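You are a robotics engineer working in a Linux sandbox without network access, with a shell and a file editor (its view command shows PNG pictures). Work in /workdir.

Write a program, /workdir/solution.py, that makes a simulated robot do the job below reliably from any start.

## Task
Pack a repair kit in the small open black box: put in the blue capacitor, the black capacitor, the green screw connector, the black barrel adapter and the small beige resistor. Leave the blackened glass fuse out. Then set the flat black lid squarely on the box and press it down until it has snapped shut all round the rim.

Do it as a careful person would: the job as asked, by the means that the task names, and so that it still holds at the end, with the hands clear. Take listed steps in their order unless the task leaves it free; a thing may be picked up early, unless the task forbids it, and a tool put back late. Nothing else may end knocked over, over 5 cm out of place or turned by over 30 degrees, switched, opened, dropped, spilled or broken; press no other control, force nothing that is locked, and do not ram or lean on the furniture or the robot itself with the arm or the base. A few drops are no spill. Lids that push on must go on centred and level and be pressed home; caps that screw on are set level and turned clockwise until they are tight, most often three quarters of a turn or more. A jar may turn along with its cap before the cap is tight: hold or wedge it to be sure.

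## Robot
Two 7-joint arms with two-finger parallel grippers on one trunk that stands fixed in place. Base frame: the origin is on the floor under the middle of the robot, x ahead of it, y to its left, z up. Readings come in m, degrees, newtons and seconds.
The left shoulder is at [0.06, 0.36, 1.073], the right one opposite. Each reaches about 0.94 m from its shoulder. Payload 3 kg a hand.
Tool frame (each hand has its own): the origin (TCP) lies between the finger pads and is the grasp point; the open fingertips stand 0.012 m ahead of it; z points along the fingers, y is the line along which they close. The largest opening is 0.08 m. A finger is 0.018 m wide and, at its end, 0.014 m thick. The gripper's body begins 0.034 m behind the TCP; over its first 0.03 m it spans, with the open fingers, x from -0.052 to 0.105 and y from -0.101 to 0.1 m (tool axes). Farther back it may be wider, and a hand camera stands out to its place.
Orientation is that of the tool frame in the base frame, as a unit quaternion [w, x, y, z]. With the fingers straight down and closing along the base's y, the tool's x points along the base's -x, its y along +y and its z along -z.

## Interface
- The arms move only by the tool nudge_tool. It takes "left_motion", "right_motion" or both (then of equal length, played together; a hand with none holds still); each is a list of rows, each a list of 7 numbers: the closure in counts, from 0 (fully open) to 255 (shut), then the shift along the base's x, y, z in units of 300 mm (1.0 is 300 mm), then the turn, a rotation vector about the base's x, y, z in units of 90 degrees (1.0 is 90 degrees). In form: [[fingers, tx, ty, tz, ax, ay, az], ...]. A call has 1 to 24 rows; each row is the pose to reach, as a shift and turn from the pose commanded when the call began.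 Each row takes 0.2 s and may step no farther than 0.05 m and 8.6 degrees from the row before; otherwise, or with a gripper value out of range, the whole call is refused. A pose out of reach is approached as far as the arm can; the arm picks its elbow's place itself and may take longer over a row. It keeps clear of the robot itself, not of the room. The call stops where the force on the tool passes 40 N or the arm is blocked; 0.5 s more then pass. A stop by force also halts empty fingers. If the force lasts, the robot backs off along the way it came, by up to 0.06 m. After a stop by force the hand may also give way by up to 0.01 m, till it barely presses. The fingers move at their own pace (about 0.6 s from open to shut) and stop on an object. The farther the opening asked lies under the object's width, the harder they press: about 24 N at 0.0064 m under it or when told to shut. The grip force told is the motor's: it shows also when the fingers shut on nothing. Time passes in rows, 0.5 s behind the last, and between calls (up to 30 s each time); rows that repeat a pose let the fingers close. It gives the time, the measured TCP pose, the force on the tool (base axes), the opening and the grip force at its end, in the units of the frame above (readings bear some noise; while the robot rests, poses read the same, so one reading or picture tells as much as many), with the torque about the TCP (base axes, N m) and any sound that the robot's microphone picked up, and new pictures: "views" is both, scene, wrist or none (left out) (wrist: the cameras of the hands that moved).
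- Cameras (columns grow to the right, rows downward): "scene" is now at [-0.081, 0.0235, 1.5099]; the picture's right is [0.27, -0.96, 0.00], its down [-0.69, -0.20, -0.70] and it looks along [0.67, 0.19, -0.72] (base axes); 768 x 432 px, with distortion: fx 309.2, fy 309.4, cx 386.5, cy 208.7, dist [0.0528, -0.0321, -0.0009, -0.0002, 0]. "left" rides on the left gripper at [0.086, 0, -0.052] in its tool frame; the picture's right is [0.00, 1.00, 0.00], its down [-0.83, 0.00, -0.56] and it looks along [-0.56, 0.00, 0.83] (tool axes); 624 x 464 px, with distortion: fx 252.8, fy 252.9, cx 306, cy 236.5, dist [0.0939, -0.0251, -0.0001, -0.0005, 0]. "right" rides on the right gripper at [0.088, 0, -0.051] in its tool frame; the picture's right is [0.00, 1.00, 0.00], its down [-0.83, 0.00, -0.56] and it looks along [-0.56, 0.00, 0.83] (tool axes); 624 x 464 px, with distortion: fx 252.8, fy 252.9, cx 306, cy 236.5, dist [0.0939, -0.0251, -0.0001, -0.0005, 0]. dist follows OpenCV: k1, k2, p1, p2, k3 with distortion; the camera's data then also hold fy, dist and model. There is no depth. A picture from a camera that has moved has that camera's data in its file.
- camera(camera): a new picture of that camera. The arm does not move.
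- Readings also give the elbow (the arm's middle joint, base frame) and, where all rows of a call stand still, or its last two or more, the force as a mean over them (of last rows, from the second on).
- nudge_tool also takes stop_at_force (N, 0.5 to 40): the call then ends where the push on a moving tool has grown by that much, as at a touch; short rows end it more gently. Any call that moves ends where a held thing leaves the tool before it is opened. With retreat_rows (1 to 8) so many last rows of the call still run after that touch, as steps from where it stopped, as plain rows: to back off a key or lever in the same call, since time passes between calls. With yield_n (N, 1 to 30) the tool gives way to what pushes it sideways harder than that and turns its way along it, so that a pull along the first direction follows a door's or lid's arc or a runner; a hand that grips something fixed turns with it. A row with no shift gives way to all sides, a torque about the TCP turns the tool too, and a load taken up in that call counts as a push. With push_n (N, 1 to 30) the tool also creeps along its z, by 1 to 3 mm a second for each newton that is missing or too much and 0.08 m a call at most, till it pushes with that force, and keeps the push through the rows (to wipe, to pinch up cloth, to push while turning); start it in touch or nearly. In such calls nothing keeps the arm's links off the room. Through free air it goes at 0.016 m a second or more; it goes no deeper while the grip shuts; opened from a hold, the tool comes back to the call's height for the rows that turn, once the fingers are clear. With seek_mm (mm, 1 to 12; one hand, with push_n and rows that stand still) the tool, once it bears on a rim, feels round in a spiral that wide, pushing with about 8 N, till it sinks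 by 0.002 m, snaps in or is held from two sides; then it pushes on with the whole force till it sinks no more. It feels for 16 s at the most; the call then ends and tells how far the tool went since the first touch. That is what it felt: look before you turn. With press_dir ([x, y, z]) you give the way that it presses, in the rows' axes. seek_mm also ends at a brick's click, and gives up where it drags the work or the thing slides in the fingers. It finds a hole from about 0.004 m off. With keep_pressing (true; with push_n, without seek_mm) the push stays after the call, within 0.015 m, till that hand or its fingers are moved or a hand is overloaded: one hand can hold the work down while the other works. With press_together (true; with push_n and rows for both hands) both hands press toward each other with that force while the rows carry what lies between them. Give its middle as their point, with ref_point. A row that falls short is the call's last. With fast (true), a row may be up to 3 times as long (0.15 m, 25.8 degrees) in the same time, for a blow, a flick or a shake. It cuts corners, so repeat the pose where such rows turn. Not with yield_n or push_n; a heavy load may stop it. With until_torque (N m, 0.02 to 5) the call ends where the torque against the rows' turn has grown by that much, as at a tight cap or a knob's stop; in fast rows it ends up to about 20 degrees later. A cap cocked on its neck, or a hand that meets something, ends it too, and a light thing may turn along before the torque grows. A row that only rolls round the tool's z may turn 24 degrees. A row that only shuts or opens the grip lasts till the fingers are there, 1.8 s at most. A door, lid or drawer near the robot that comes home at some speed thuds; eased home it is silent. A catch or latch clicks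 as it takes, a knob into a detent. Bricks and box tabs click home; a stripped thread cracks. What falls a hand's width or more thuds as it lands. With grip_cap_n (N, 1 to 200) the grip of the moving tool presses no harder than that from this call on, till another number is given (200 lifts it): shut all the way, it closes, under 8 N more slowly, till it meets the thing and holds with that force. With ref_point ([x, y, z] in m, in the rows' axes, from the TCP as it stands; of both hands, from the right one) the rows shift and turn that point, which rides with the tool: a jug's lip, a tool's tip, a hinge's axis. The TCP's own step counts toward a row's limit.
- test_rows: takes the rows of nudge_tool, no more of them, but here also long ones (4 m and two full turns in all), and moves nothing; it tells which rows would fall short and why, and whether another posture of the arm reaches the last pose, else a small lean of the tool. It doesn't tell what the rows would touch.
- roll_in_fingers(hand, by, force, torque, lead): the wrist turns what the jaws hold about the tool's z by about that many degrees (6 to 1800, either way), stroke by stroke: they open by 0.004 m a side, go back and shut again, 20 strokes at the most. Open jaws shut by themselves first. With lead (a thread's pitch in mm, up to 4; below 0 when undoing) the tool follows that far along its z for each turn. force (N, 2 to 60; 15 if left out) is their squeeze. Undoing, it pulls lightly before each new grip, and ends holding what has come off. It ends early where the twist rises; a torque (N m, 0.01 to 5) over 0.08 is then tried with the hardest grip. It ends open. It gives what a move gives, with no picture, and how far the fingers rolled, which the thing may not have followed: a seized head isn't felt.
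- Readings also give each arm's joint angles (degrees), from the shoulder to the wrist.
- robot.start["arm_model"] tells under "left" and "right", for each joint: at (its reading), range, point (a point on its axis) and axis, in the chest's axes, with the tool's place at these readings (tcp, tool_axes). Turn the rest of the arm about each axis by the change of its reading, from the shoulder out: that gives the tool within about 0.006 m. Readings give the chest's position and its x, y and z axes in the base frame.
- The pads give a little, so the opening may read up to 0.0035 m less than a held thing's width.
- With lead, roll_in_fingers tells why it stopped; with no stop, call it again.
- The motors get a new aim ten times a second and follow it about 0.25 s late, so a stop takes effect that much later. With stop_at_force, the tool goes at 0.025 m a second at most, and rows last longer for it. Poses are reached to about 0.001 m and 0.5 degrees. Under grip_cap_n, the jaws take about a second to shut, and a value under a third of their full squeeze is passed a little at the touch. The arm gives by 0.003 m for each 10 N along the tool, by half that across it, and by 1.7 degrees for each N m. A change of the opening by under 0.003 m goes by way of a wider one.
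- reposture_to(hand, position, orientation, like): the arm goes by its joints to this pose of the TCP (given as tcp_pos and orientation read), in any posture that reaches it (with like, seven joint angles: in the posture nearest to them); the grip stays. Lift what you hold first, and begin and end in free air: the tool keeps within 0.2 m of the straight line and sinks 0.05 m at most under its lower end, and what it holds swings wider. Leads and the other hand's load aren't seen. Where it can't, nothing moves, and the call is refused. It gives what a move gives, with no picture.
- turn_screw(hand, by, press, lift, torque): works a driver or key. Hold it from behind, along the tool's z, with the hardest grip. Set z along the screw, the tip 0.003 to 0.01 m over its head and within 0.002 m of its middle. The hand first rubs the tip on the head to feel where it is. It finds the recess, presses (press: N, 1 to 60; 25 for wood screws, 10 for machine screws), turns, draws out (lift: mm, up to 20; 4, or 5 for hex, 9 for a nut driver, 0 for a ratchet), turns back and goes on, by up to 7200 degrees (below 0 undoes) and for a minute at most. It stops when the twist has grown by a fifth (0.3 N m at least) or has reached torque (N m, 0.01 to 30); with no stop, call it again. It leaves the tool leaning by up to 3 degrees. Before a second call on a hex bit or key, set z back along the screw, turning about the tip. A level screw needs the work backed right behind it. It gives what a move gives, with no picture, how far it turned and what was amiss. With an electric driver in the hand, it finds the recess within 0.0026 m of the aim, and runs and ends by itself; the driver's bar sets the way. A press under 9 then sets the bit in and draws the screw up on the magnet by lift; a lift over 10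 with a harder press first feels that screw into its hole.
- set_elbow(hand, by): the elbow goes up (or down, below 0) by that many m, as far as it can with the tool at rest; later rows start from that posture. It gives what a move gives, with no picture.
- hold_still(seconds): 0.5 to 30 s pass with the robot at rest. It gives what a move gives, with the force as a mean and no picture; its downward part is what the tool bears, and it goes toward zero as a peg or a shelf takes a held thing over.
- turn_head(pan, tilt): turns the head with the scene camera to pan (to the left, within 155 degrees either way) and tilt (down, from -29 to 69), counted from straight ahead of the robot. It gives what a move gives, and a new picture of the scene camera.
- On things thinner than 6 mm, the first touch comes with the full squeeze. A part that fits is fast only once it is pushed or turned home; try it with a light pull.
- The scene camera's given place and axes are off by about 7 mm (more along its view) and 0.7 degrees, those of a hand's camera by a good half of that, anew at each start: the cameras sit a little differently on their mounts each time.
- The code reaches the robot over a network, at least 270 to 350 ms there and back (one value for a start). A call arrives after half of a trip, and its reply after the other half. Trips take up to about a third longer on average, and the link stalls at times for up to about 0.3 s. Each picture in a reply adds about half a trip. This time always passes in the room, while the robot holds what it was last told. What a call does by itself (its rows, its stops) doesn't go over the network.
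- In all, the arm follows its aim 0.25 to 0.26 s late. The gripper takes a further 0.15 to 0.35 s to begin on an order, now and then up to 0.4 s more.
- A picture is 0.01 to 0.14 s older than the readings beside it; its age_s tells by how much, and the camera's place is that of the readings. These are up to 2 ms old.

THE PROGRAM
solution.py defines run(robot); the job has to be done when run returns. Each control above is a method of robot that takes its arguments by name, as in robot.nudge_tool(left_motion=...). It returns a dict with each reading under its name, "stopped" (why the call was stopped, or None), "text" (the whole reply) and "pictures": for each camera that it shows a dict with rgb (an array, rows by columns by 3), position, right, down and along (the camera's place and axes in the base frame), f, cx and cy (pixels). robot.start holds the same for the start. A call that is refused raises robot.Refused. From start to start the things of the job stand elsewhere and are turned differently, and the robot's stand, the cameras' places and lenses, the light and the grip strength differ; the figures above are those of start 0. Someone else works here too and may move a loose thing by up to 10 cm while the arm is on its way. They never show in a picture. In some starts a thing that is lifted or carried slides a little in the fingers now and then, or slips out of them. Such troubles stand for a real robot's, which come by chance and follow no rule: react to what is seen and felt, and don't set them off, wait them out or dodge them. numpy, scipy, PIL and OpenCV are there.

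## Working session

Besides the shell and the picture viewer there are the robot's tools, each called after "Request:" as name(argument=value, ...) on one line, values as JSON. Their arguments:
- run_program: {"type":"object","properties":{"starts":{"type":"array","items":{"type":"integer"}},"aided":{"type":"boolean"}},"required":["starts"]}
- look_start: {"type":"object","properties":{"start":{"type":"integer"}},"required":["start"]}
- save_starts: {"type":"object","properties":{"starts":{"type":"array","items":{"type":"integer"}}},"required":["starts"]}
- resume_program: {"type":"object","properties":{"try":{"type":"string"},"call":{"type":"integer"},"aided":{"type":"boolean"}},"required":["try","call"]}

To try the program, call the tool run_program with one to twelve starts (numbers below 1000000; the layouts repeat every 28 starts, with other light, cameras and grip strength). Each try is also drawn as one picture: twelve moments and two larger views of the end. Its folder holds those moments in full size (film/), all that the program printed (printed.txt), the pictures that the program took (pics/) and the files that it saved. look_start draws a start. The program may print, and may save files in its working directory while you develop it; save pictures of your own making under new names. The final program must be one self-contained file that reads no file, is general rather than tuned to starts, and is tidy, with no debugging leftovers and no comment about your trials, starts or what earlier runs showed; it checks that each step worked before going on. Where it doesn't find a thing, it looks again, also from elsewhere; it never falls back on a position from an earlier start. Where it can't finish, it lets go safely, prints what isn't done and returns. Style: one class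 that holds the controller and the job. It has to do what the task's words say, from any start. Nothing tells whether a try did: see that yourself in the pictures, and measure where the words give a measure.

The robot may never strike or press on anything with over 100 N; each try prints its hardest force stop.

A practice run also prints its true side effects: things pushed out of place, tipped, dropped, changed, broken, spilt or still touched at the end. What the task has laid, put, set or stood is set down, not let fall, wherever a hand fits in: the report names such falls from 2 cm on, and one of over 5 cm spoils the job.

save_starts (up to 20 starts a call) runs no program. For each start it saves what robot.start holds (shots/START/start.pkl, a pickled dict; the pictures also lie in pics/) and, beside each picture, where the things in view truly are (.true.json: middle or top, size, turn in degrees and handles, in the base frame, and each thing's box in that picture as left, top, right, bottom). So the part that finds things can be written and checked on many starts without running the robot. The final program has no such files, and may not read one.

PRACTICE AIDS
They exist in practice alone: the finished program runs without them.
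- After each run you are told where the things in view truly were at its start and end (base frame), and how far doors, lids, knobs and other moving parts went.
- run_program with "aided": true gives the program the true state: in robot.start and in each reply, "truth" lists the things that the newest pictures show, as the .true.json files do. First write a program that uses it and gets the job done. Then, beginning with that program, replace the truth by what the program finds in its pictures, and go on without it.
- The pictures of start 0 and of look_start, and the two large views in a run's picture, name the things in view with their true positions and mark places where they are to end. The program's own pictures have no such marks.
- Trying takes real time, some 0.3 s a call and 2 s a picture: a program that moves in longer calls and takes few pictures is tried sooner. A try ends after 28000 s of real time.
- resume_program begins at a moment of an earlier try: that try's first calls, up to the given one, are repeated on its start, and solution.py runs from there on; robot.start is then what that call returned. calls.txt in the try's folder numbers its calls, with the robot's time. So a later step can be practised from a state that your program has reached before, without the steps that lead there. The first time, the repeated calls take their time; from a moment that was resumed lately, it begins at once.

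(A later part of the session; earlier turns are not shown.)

View /workdir/tmp/m_scene0.png

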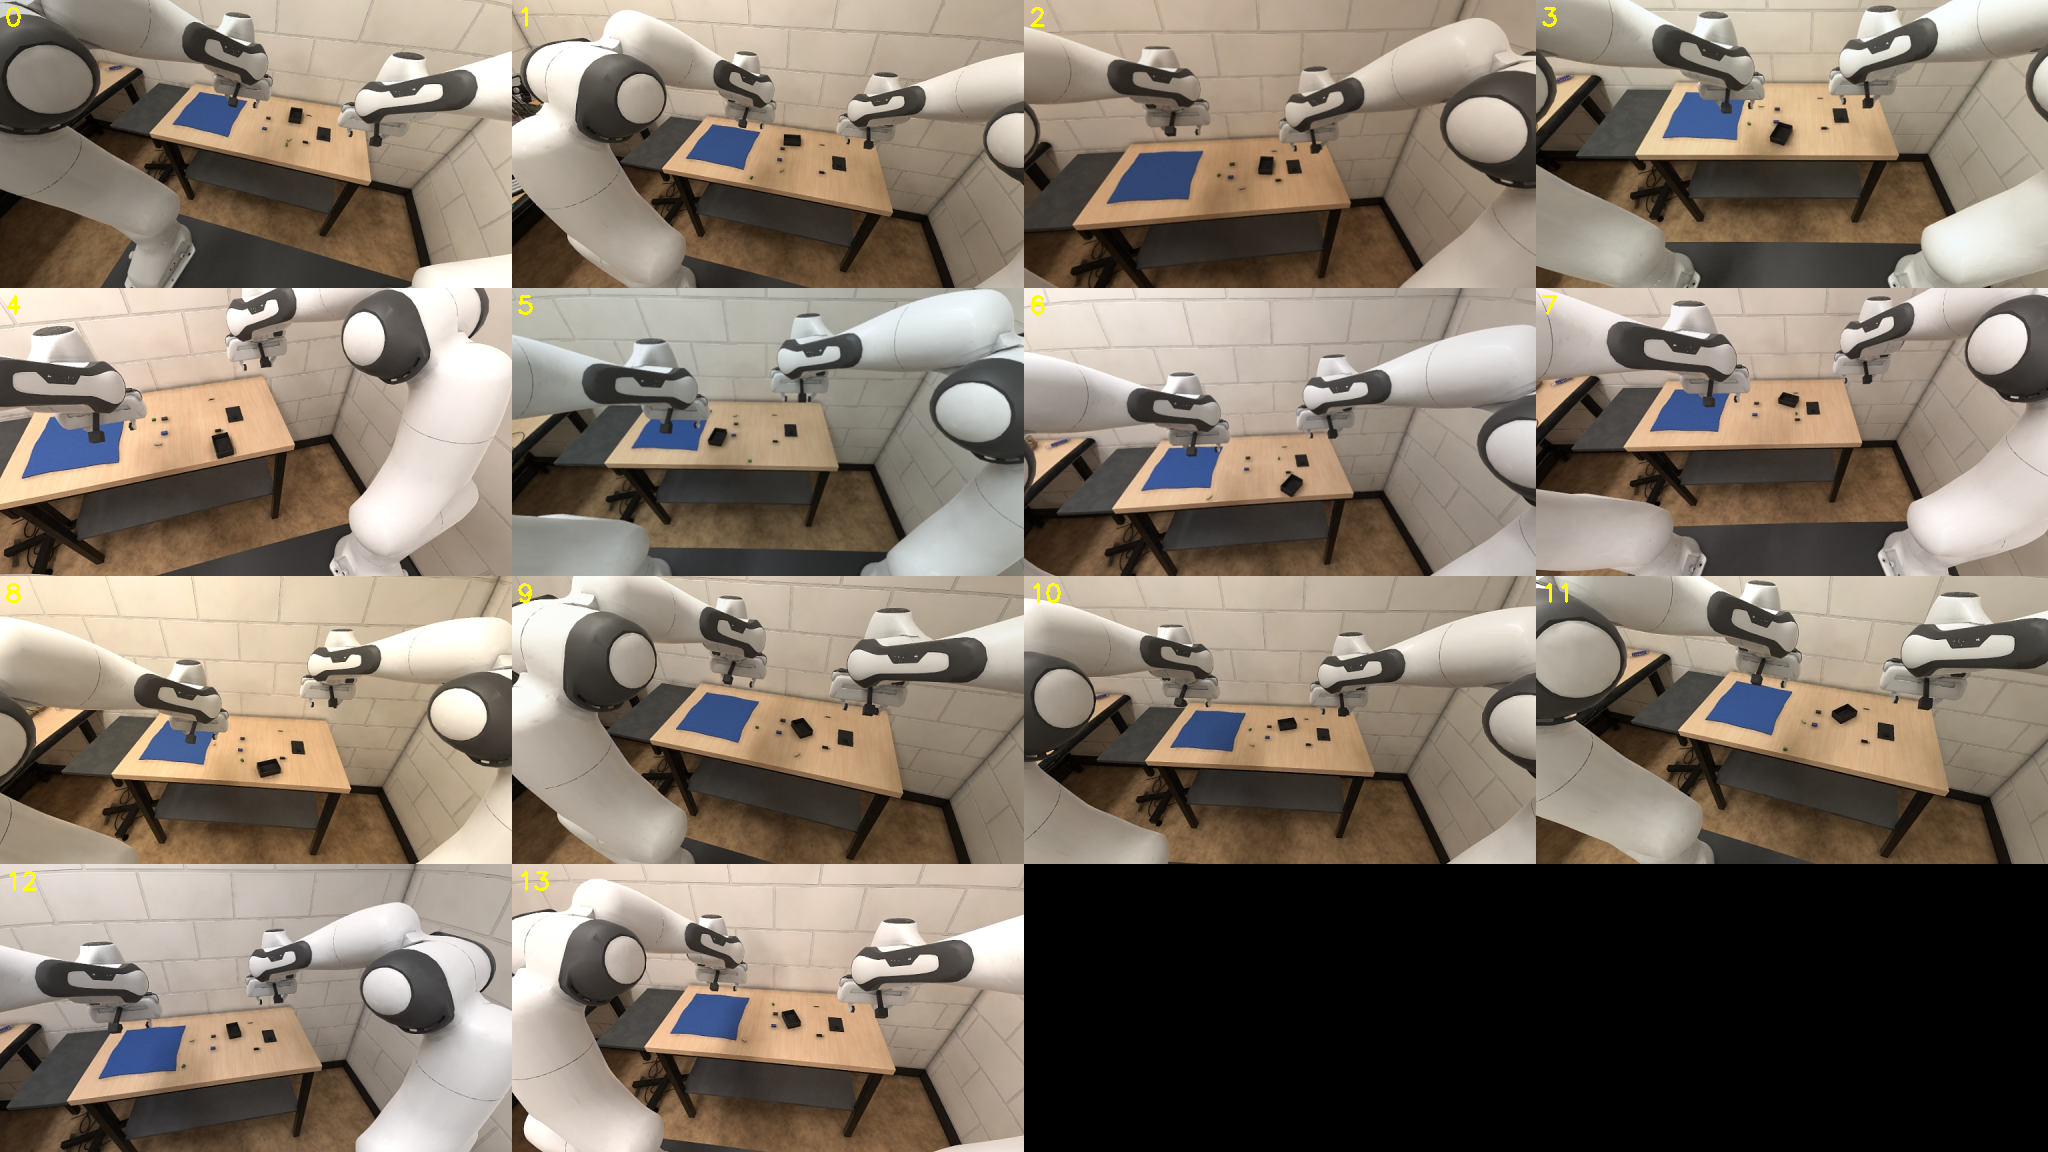

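View /workdir/tmp/m_left0.png

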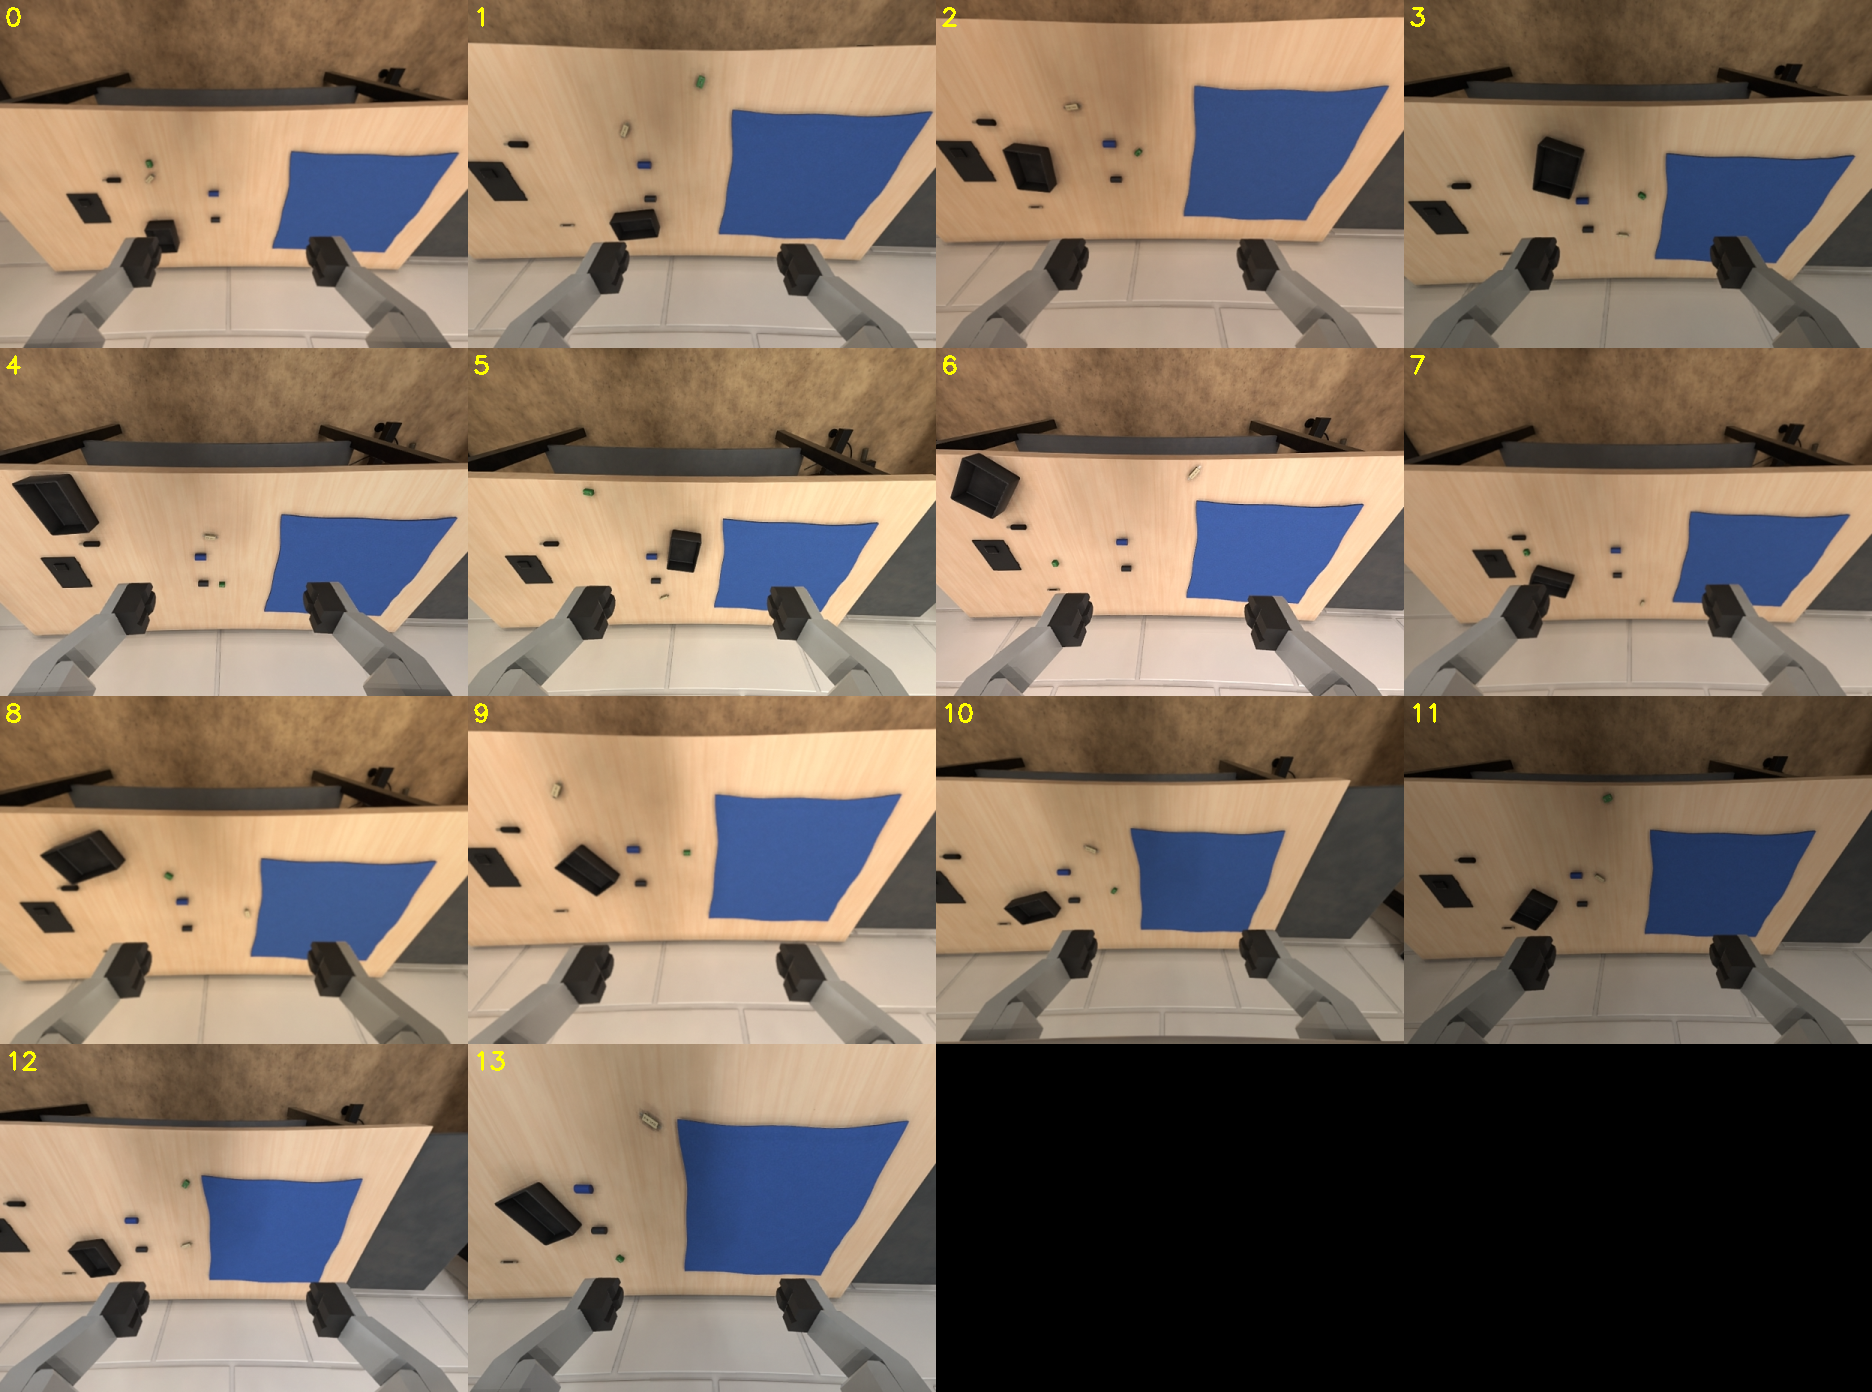

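```bash
cd /workdir; cat > base.py <<'E'
import numpy as np, cv2, pickle
from scipy.spatial.transform import Rotation as Rot
def toolR(yaw,tilt=0,az=0):
    R=Rot.from_euler('z',yaw,degrees=True)*Rot.from_quat([0,1,0,0])
    a=np.radians(az)
    return Rot.from_rotvec(np.radians(tilt)*np.array([np.sin(a),-np.cos(a),0]))*R
class B:
    def __init__(s,robot):
        s.r=robot; s.last=robot.start; s.g={'left':0,'right':0}; s.log=[]
    def pose(s,h):
        q=s.last[h+'_orientation']
        return np.array(s.last[h+'_tcp_pos']),Rot.from_quat([q[1],q[2],q[3],q[0]])
    def rows(s,h,p,R,g=None,step=0.04,n=None):
        p0,R0=s.pose(h); d=np.array(p)-p0; rv=(R*R0.inv()).as_rotvec()
        if n is None: n=max(1,int(np.ceil(max(np.linalg.norm(d)/step,np.degrees(np.linalg.norm(rv))/8))))
        if g is not None: s.g[h]=g
        return [[s.g[h],*map(float,d*k/n/0.3),*map(float,rv*k/n/(np.pi/2))] for k in range(1,n+1)]
    def move(s,h,p,R,g=None,step=0.04,**kw):
        while True:
            rows=s.rows(h,p,R,g,step)
            s.last=s.r.nudge_tool(**{h+'_motion':rows[:24]},**kw)
            if len(rows)<=24 or s.last['stopped']: break
        p1,R1=s.pose(h)
        print('move',h,np.round(p,4),'err',np.round((p1-p)*1000,1),round(np.degrees((R1*R.inv()).magnitude()),2),s.last['stopped'],s.last[h+'_joint angles'],s.last[h+'_ft_force'])
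        return s.last
    def grip(s,h,g,**kw):
        s.g[h]=g
        s.last=s.r.nudge_tool(**{h+'_motion':[[g,0,0,0,0,0,0]]},**kw)
        print('grip',g,s.last[h+'_gripper_width'],s.last[h+'_grip_force'],s.last['stopped'])
    def shot(s,h):
        r=s.r.camera(camera=h); s.log.append((h,r)); return r
    def save(s):
        pickle.dump(s.log,open('log.pkl','wb'))
E
cat > e1.py <<'E'
def run(robot):
    b=B(robot)
    h='right'
    b.move(h,[0.75,-0.12,0.86],toolR(0)); print(b.last['text']); r=b.shot(h); print(r['text']); print(r.keys())
    b.move(h,[0.75,-0.12,0.79],toolR(0)); b.shot(h)
    b.move(h,[0.75,-0.12,0.79],toolR(90)); b.shot(h)
    b.move(h,[0.75,-0.12,0.79],toolR(179)); b.shot(h)
    b.move(h,[0.75,-0.12,0.81],toolR(179,30,19)); b.shot(h)
    b.move(h,[0.81,-0.06,0.83],toolR(179,30,19)); b.shot(h)
    b.move(h,[0.70,-0.10,0.83],toolR(90)); b.shot(h)
    b.move(h,[0.68,-0.04,0.79],toolR(0)); b.shot(h)
    b.move(h,[0.5,-0.35,0.95],toolR(0))
    h='left'
    b.move(h,[0.66,0.05,0.79],toolR(0)); b.shot(h)
    b.move(h,[0.75,0.187,0.79],toolR(0)); b.shot(h)
    b.move(h,[0.75,0.187,0.79],toolR(-90)); b.shot(h)
    b.grip(h,255); b.shot(h)
    b.grip(h,128); b.shot(h)
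    b.grip(h,0)
    for yaw in (0,90,180,-90):
      for tilt in (0,15,30,45):
        best=None
        for d in np.arange(0.76,0.90,0.01):
            az=-15
            p=np.array([0.06,0.36,0.755])+d*np.array([np.cos(np.radians(az)),np.sin(np.radians(az)),0])
            rows=b.rows(h,p,toolR(yaw+az,tilt,az),n=6)
            r=robot.test_rows(left_motion=rows)
            if yaw==0 and tilt==0: print(d,r['text'][:300])
            if 'short' in r['text']: break
            best=d
        print(yaw,tilt,best,r['text'][:400])
    b.move(h,[0.80,0.06,0.84],toolR(-170,25,-22)); b.shot(h)
    b.move(h,[0.83,0.05,0.81],toolR(-170,25,-22)); b.shot(h)
    b.shot('scene')
    b.save()
E
cat base.py e1.py > solution.py
```

```text
(no output)
```

Request:
run_program(starts=[0], aided=true)

```text
start 0: the program ran to its end; ended at 111 s after 209 calls; force stops 0; side effects: none; picture: runs/003_start0/film.png
truly, at the start (base frame, m): capacitor middle [0.7, 0.187, 0.748], turned 0.0 degrees; project box middle [0.844, 0.043, 0.756], turned -178.0 degrees; capacitor middle [0.79, 0.188, 0.748], turned 0.0 degrees; screw connector middle [0.618, 0.054, 0.745], turned 4.0 degrees; barrel adapter middle [0.66, -0.038, 0.746], turned 0.0 degrees; small resistor middle [0.657, 0.046, 0.744], turned -44.0 degrees; project box lid middle [0.75, -0.12, 0.744], turned 0.0 degrees
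truly, at the end (base frame, m): capacitor middle [0.7, 0.187, 0.748], turned 0.0 degrees; project box middle [0.844, 0.043, 0.756], turned -178.0 degrees; capacitor middle [0.79, 0.188, 0.748], turned 0.0 degrees; barrel adapter middle [0.66, -0.038, 0.746], turned 0.0 degrees; small resistor middle [0.607, -0.036, 0.744], turned -87.0 degrees; blackened fuse middle [0.88, -0.03, 0.743], turned 0.0 degrees; project box lid middle [0.75, -0.12, 0.744], turned 0.0 degrees
d would fall short: row 6 (row 6: the arm is stretched; short by 0.011 m and 12.0 degrees; no clear posture reaches the last pose from here; it does with the tool turned by [-8.0, -29.0, 0.0] degrees about the base axes)
90 15 0.8400000000000001 left hand would fall short: row 6 (row 6: the arm is stretched; short by 0.006 m and 6.0 degrees; no clear posture reaches the last pose from here)
90 30 0.8700000000000001 left hand would fall short: row 6 (row 6: the arm is stretched; short by 0.004 m and 3.0 degrees; no clear posture reaches the last pose from here)
90 45 0.8900000000000001 left hand would fall short: row 6 (row 6: the arm is stretched; short by 0.011 m and 9.0 degrees; no clear posture reaches the last pose from here)
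180 0 0.8 left hand would fall short: row 6 (row 6: the arm is stretched; short by 0.012 m and 11.0 degrees; no clear posture reaches the last pose from here; it does with the tool turned by [-8.0, -29.0, 0.0] degrees about the base axes)
180 15 0.8400000000000001 left hand would fall short: row 6 (row 6: the arm is stretched; short by 0.008 m and 5.0 degrees; no clear posture reaches the last pose from here)
180 30 0.8700000000000001 left hand would fall short: row 6 (row 6: the arm is stretched; short by 0.006 m and 3.0 degrees; no clear posture reaches the last pose from here)
180 45 0.8900000000000001 left hand would fall short: row 6 (row 6: the arm is stretched; short by 0.012 m and 7.0 degrees; no clear posture reaches the last pose from here)
-90 0 0.8 left hand would fall short: row 6 (row 6: the arm is stretched; short by 0.011 m and 1.0 degrees; no clear posture reaches the last pose from here; it does with the tool turned by [-8.0, -29.0, 0.0] degrees about the base axes)
-90 15 0.8400000000000001 left hand would fall short: row 6 (row 6: the arm is stretched; short by 0.007 m and 1.0 degrees; no clear posture reaches the last pose from here)
-90 30 0.8700000000000001 left hand would fall short: row 6 (row 6: the arm is stretched; short by 0.005 m and 1.0 degrees; no clear posture reaches the last pose from here)
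-90 45 0.8900000000000001 left hand would fall short: row 6 (row 6: the arm is stretched; short by 0.011 m and 2.0 degrees; no clear posture reaches the last pose from here)
move left [0.8  0.06 0.84] err [-0.9 -0.7 -0.4] 0.49 None [-2.5, 58.5, 31.4, 79.1, -48.4, 28.8, -121.4] [0.4, -0.6, -0.9]
move left [0.83 0.05 0.81] err [0.  0.5 0.2] 0.22 None [0.9, 67.9, 31.3, 65.8, -46.7, 31.4, -125.9] [0.0, 0.0, -1.0]
```

```bash
cd /workdir; ls runs/003_start0 runs/003_start0/*/; cut -c1-330 runs/003_start0/printed.txt | head -90; head -20 runs/003_start0/calls.txt
```

```text
runs/003_start0:
calls.txt
film
film.png
log.pkl
pics
printed.txt
solution.py

runs/003_start0/film/:
00_0s.png
01_14s.png
02_28s.png
03_39s.png
04_49s.png
05_60s.png
06_66s.png
07_76s.png
08_87s.png
09_97s.png
10_108s.png
11_111s.png

runs/003_start0/pics/:
000_left.json
000_left.png
000_right.json
000_right.png
000_scene.json
000_scene.png
002_right.json
002_right.png
004_right.json
004_right.png
007_right.json
007_right.png
009_right.json
009_right.png
012_right.json
012_right.png
014_right.json
014_right.png
017_right.json
017_right.png
019_right.json
019_right.png
023_left.json
023_left.png
025_left.json
025_left.png
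028_left.json
028_left.png
031_left.json
031_left.png
033_left.json
033_left.png
224_left.json
224_left.png
227_left.json
227_left.png
228_scene.json
228_scene.png
move right [ 0.75 -0.12  0.86] err [ 0.3 -0.9  0.4] 0.26 None [15.8, 46.6, 4.3, 80.1, -3.9, 53.6, 21.1] [0.6, 0.4, 1.7]
clock: 2.4
left_tcp_pos: [0.4991, 0.2286, 1.0499]
left_orientation: [0.0, 0.0, 1.0, 0.0]
left_ft_force: [-1.1, -0.3, -0.1]
left_ft_torque: [0.05, 0.01, 0.01]
left_gripper_width: 0.08
left_grip_force: 0.1
left_joint angles: [8.6, -13.9, 7.8, 137.2, 2.2, 56.6, 14.9]
left_elbow: [0.0613, 0.3475, 1.4005]
right_tcp_pos: [0.7503, -0.1209, 0.8604]
right_orientation: [-0.002, 0.0, 1.0, -0.001]
right_ft_force: [0.6, 0.4, 1.7]
right_ft_torque: [0.02, -0.02, 0.0]
right_gripper_width: 0.0802
right_grip_force: 0.1
right_joint angles: [15.8, 46.6, 4.3, 80.1, -3.9, 53.6, 21.1]
right_elbow: [0.3353, -0.2767, 1.2318]
right joints allow a turn about the tool's z of: [110.0, -250.0]
chest position: [-0.0003, 0.0001, 1.0731]
chest axes: [[1.0, 0.0001, 0.0003], [-0.0001, 1.0, 0.0], [-0.0003, 0.0, 1.0]]
head pan, tilt: [15.8, 45.9]
taken
dict_keys(['stopped', 'text', 'taken', 'truth', 'pictures'])
move right [ 0.75 -0.12  0.79] err [0.  1.5 0.7] 0.26 None [16.3, 53.5, 3.9, 79.0, -4.2, 47.4, 21.5] [-0.5, 0.2, 0.4]
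move right [ 0.75 -0.12  0.79] err [-0.4 -0.6 -1. ] 0.2 None [4.4, 55.8, 19.6, 78.2, -21.3, 49.8, -60.3] [0.1, 0.7, -0.3]
move right [ 0.75 -0.12  0.79] err [0.4 0.1 0.2] 0.12 None [-5.0, 60.0, 33.4, 77.1, -36.2, 53.5, -142.3] [0.0, 0.0, -0.5]
move right [ 0.75 -0.12  0.81] err [-0.5  0.2  0.9] 0.29 None [-1.7, 49.1, 18.2, 97.9, -57.9, 8.8, -116.5] [-0.4, 0.4, 0.2]
move right [ 0.81 -0.06  0.83] err [ 0.1 -1.5 -0.4] 0.43 None [1.1, 59.0, 24.8, 78.7, -50.8, 20.8, -125.4] [-1.5, -1.0, 0.5]
move right [ 0.7  -0.1   0.83] err [-0.2  1.7 -0.4] 0.34 None [4.2, 44.9, 21.3, 92.0, -20.6, 47.1, -56.3] [0.0, -0.5, -0.5]
move right [ 0.68 -0.04  0.79] err [ 0.  -0.4  0.6] 0.47 None [23.8, 47.7, 4.0, 90.0, -4.2, 42.2, 30.0] [-0.3, 0.1, 0.4]
move right [ 0.5  -0.35  0.95] err [0.9 0.7 0.8] 0.43 None [3.6, -7.3, -2.2, 146.8, -0.5, 40.6, 1.4] [-0.1, -0.1, 0.1]
move left [0.66 0.05 0.79] err [ 0.2 -0.6 -0.3] 0.26 None [19.7, 45.0, 8.5, 95.7, -9.3, 40.2, 32.9] [0.3, 0.2, -0.5]
move left [0.75  0.187 0.79 ] err [-0.4 -0.2 -0.2] 0.2 None [8.1, 50.3, 7.3, 85.4, -7.8, 44.9, 18.2] [0.2, -0.3, -0.5]
move left [0.75  0.187 0.79 ] err [0.3 0.7 0.6] 0.16 None [-4.4, 53.1, 23.0, 84.6, -24.8, 47.4, -62.8] [-0.3, -0.4, 0.4]
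grip 255 0.0 18.3 None
grip 128 0.0402 0.1 None
grip 0 0.0798 0.1 None
0.76 every row is in reach
0.77 every row is in reach
0.78 every row is in reach
0.79 every row is in reach
0.8 every row is in reach
0.81 left hand would fall short: row 6 (row 6: the arm is stretched; short by 0.01 m and 6.0 degrees; no clear posture reaches the last pose from here; it does with the tool turned by [-8.0, -29.0, 0.0] degrees about the base axes)
0 0 0.8 left hand would fall short: row 6 (row 6: the arm is stretched; short by 0.01 m and 6.0 degrees; no clear posture reaches the last pose from here; it does with the tool turned by [-8.0, -29.0, 0.0] degrees about the base axes)
0 15 0.8400000000000001 left hand would fall short: row 6 (row 6: the arm is stretched; short by 0.007 m and 3.0 degrees; no clear posture reaches the last pose from here)
0 30 0.8700000000000001 left hand would fall short: row 6 (row 6: the arm is stretched; short by 0.005 m and 2.0 degrees; no clear posture reaches the last pose from here)
0 45 0.8900000000000001 left hand would fall short: row 6 (row 6: the arm is stretched; short by 0.011 m and 5.0 degrees; no clear posture reaches the last pose from here)
90 0 0.8 left hand would fall short: row 6 (row 6: the arm is stretched; short by 0.011 m and 12.0 degrees; no clear posture reaches the last pose from here; it does with the tool turned by [-8.0, -29.0, 0.0] degrees about the base axes)
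90 15 0.8400000000000001 left hand would fall short: row 6 (row 6: the arm is stretched; short by 0.006 m and 6.0 degrees; no clear posture reaches the last pose from here)
90 30 0.8700000000000001 left hand would fall short: row 6 (row 6: the arm is stretched; short by 0.004 m and 3.0 degrees; no clear posture reaches the last pose from here)
90 45 0.8900000000000001 left hand would fall short: row 6 (row 6: the arm is stretched; short by 0.011 m and 9.0 degrees; no clear posture reaches the last pose from here)
180 0 0.8 left hand would fall short: row 6 (row 6: the arm is stretched; short by 0.012 m and 11.0 degrees; no clear posture reaches the last pose from here; it does with the tool turned by [-8.0, -29.0, 0.0] degrees about the base axes)
180 15 0.8400000000000001 left hand would fall short: row 6 (row 6: the arm is stretched; short by 0.008 m and 5.0 degrees; no clear posture reaches the last pose from here)
180 30 0.8700000000000001 left hand would fall short: row 6 (row 6: the arm is stretched; short by 0.006 m and 3.0 degrees; no clear posture reaches the last pose from here)
180 45 0.8900000000000001 left hand would fall short: row 6 (row 6: the arm is stretched; short by 0.012 m and 7.0 degrees; no clear posture reaches the last pose from here)
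-90 0 0.8 left hand would fall short: row 6 (row 6: the arm is stretched; short by 0.011 m and 1.0 degrees; no clear posture reaches the last pose from here; it does with the tool turned by [-8.0, -29.0, 0.0] degrees about the base axes)
-90 15 0.8400000000000001 left hand would fall short: row 6 (row 6: the arm is stretched; short by 0.007 m and 1.0 degrees; no clear posture reaches the last pose from here)
-90 30 0.8700000000000001 left hand would fall short: row 6 (row 6: the arm is stretched; short by 0.005 m and 1.0 degrees; no clear posture reaches the last pose from here)
-90 45 0.8900000000000001 left hand would fall short: row 6 (row 6: the arm is stretched; short by 0.011 m and 2.0 degrees; no clear posture reaches the last pose from here)
move left [0.8  0.06 0.84] err [-0.9 -0.7 -0.4] 0.49 None [-2.5, 58.5, 31.4, 79.1, -48.4, 28.8, -121.4] [0.4, -0.6, -0.9]
move left [0.83 0.05 0.81] err [0.  0.5 0.2] 0.22 None [0.9, 67.9, 31.3, 65.8, -46.7, 31.4, -125.9] [0.0, 0.0, -1.0]
1 2.4 s nudge_tool
2 2.7 s camera
3 4.2 s nudge_tool
4 4.5 s camera
5 7.9 s nudge_tool
6 8.3 s camera
7 11.8 s nudge_tool
8 12.1 s camera
9 14.0 s nudge_tool
10 14.4 s camera
11 16.1 s nudge_tool
12 16.5 s camera
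13 19.9 s nudge_tool
14 20.2 s camera
15 23.6 s nudge_tool
16 24.0 s camera
17 27.8 s nudge_tool
18 30.5 s nudge_tool
19 30.8 s camera
20 32.9 s nudge_tool
```

View /workdir/runs/003_start0/film.png

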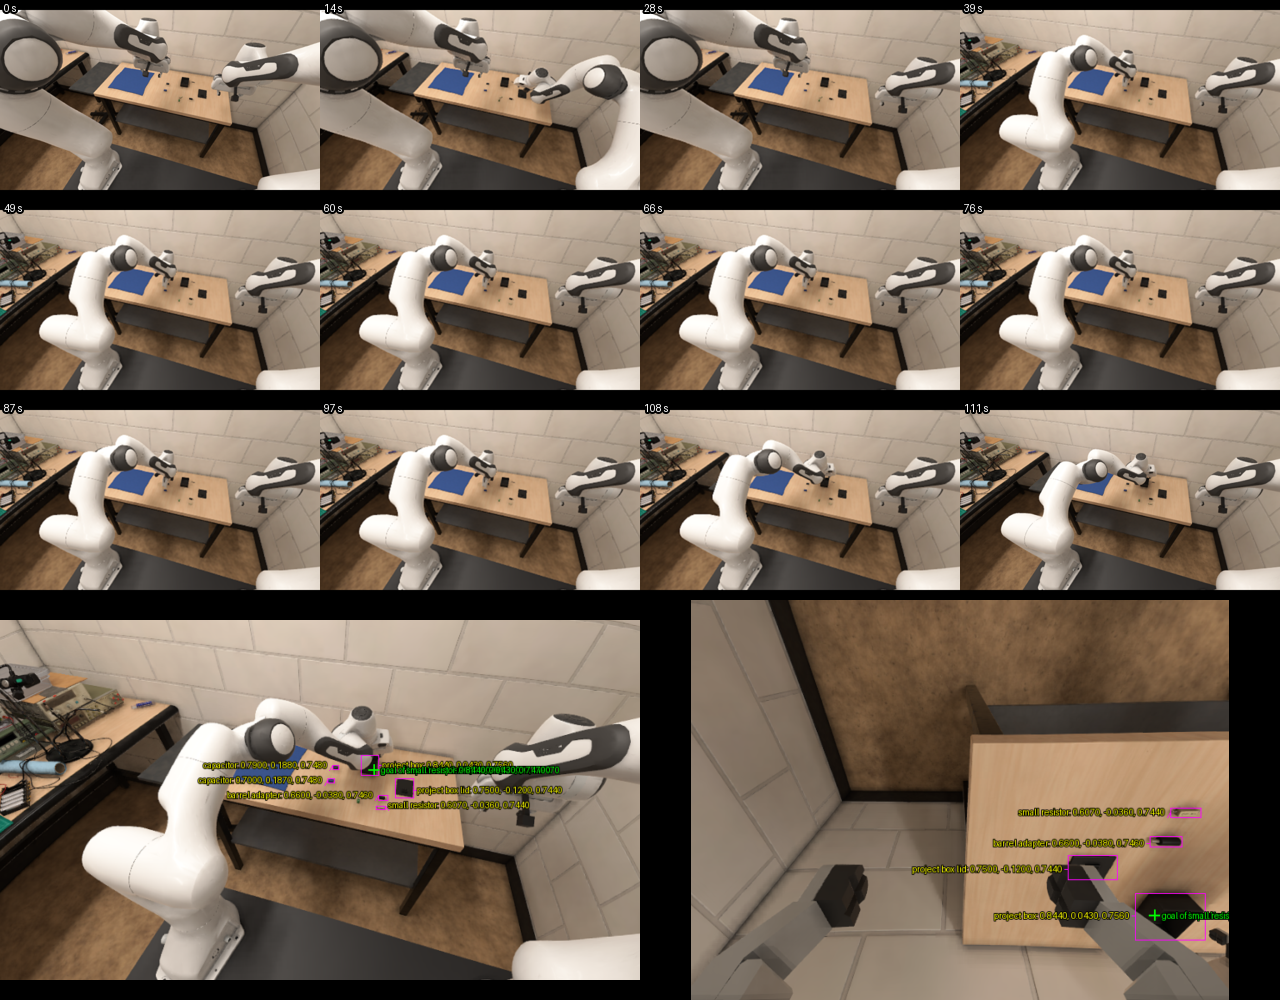

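```bash
cd /workdir; cat > sheet.py <<'E'
import sys,cv2,numpy as np,glob,os
# sheet.py out cols scale gamma files...
out=sys.argv[1]; cols=int(sys.argv[2]); sc=float(sys.argv[3]); gam=float(sys.argv[4]); fs=sys.argv[5:]
ims=[]
for f in fs:
    im=cv2.imread(f); im=cv2.resize(im,(int(624*sc),int(464*sc)),interpolation=cv2.INTER_AREA if sc<1 else cv2.INTER_CUBIC)
    im=(255*(im/255.)**gam).astype(np.uint8)
    cv2.putText(im,os.path.basename(f)[:-4],(5,18),0,0.55,(0,255,255),1); ims.append(im)
while len(ims)%cols: ims.append(np.zeros_like(ims[0]))
cv2.imwrite(out,np.vstack([np.hstack(ims[r:r+cols]) for r in range(0,len(ims),cols)]))
E
P=runs/003_start0/pics; python3 sheet.py tmp/a.png 3 1 0.7 $P/00[2479]_right.png $P/01[2479]_right.png; python3 sheet.py tmp/b.png 3 1 0.7 $P/0[23]*_left.png $P/2*left.png
```

```text
(no output)
```

View /workdir/tmp/a.png

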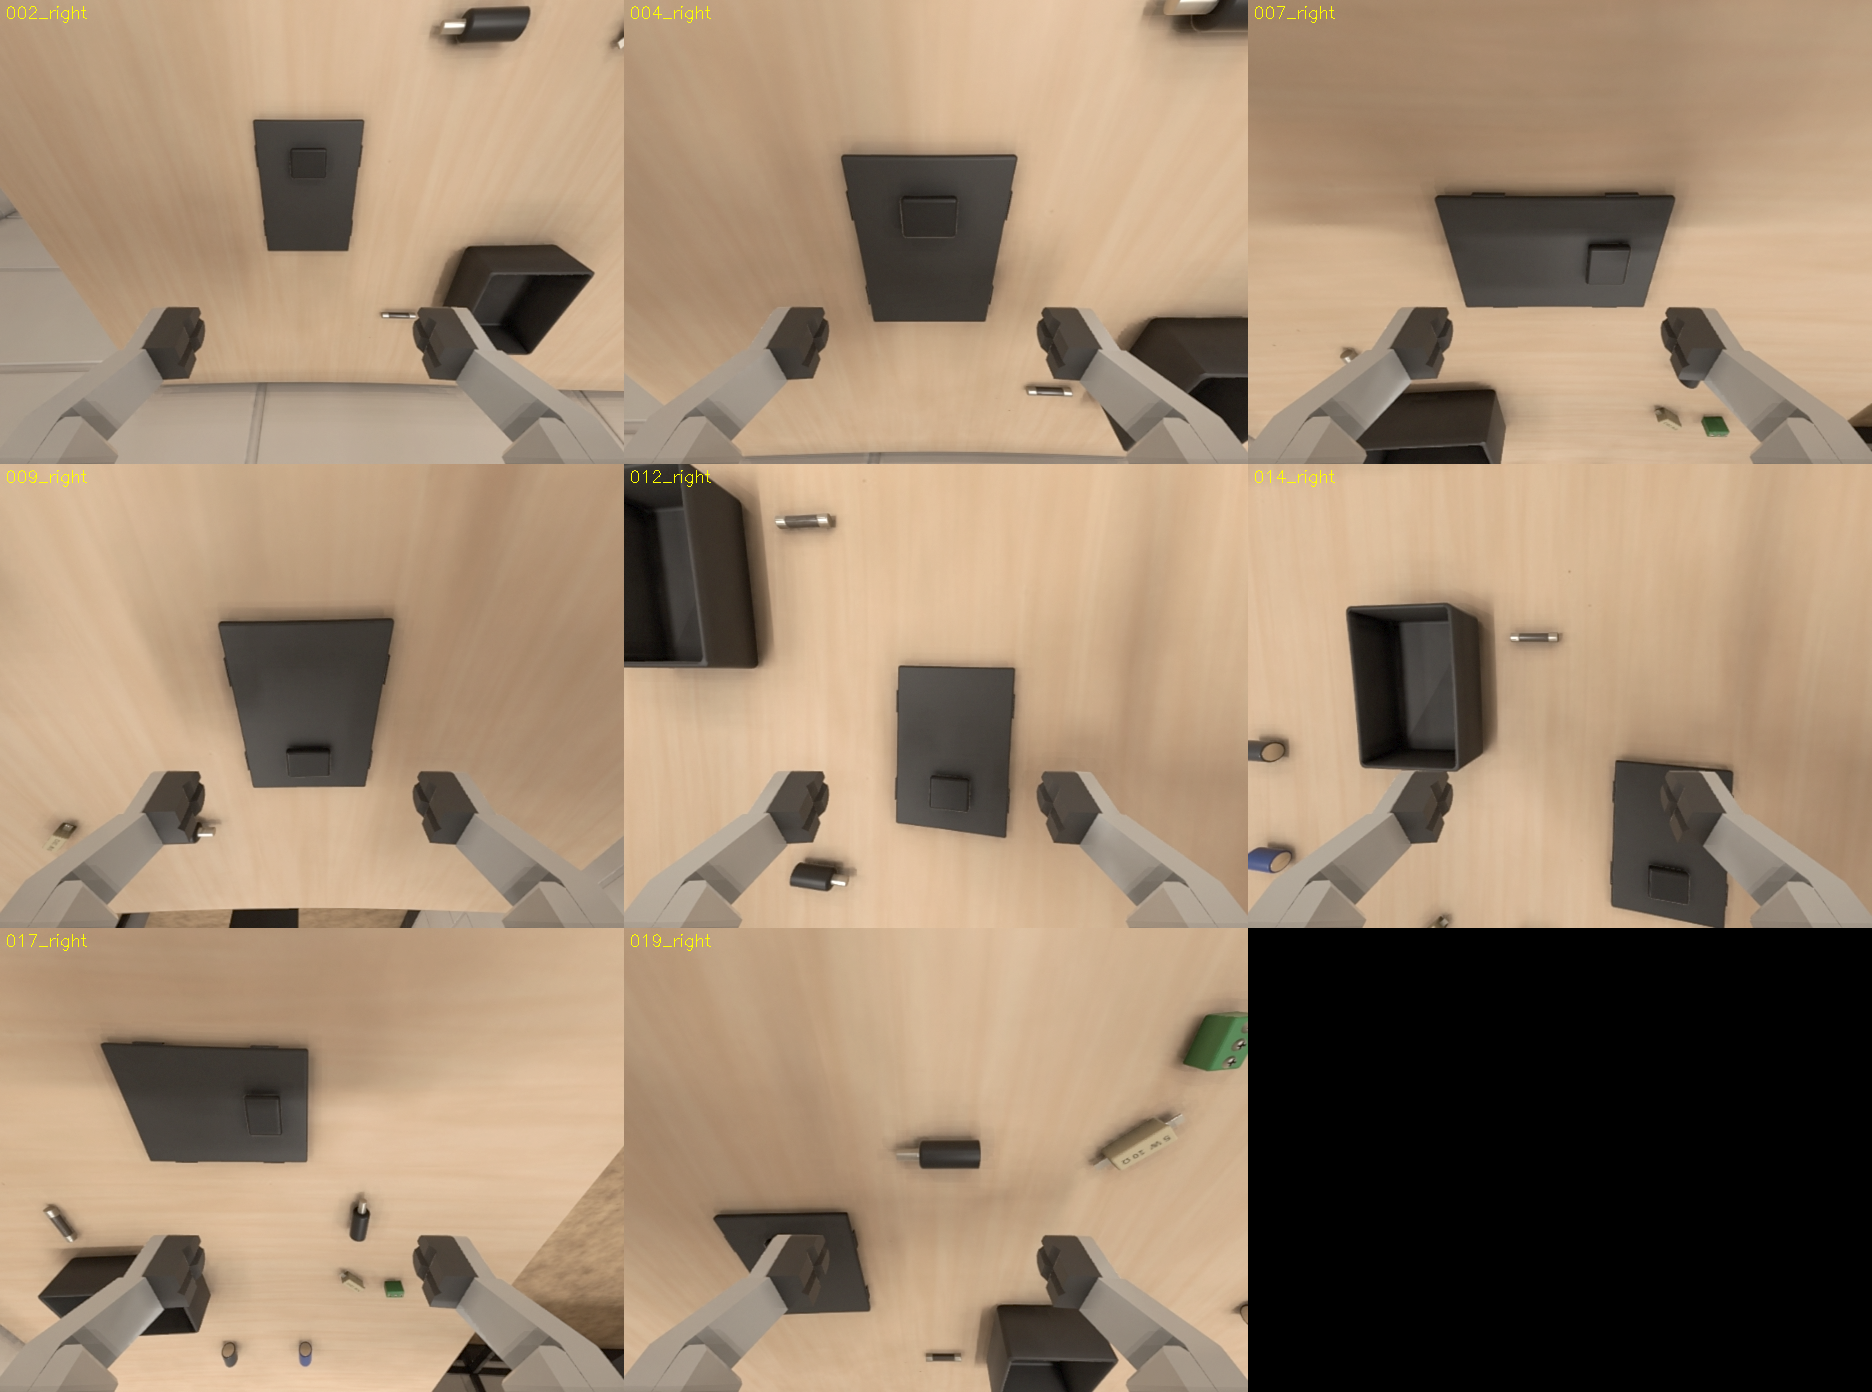

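View /workdir/tmp/b.png

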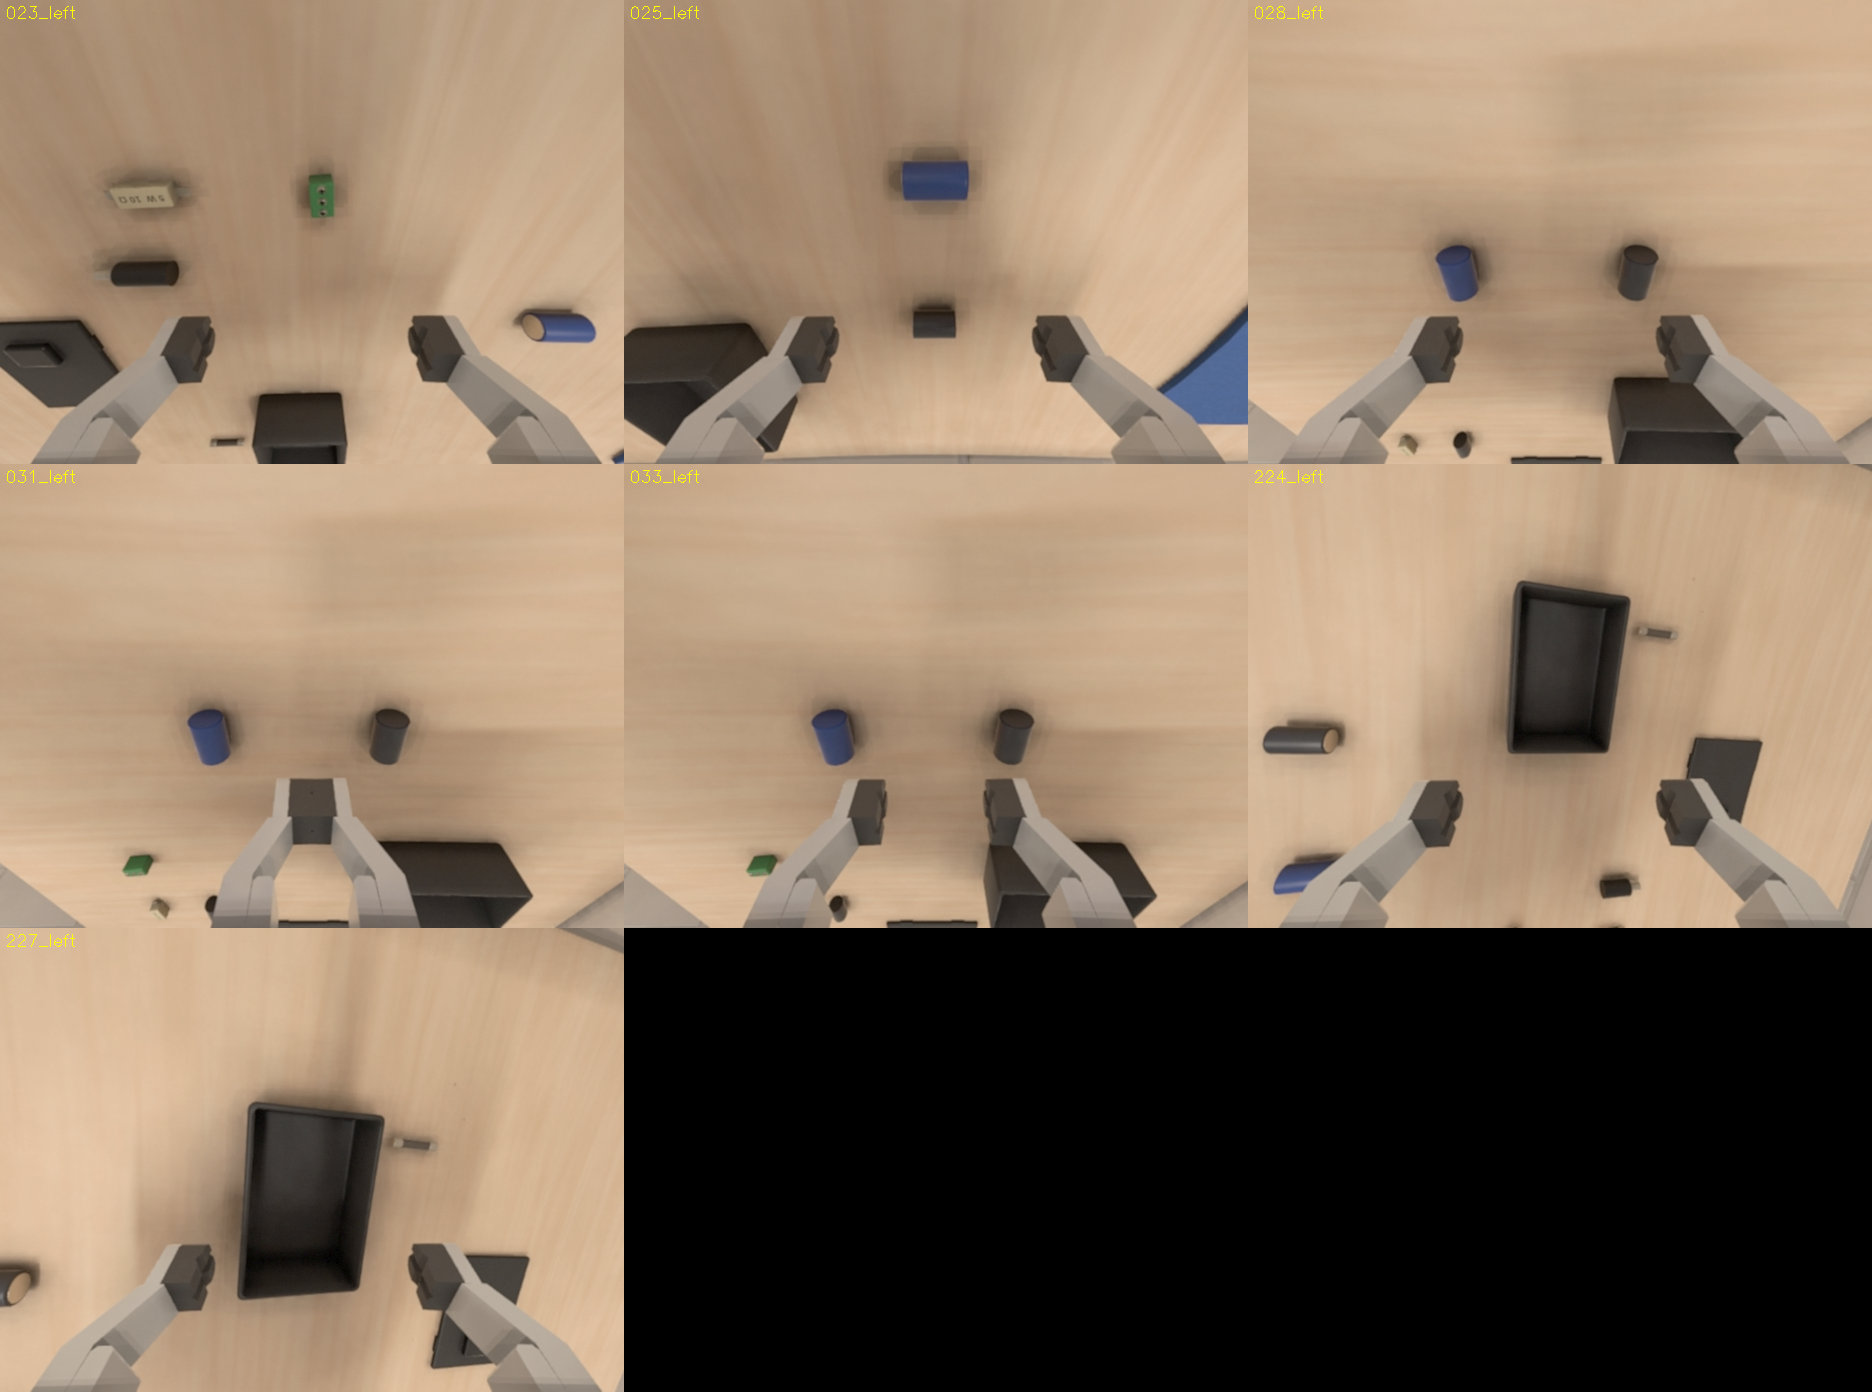

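```bash
cd /workdir; P=runs/003_start0/pics; python3 - <<'E'
import cv2,numpy as np
P='runs/003_start0/pics/'
def c(n,x0,y0,x1,y1,s=4):
    im=cv2.imread(P+n+'.png')[y0:y1,x0:x1]
    im=cv2.resize(im,None,fx=s,fy=s,interpolation=cv2.INTER_CUBIC)
    return (255*(im/255.)**0.5).astype(np.uint8)
a=np.hstack([c('004_right',190,135,430,335),c('007_right',185,150,425,350)])
b=np.hstack([c('009_right',190,135,430,335),c('014_right',50,120,290,320)])
cv2.imwrite('tmp/a.png',np.vstack([a,b]))
E
```

```text
(no output)
```

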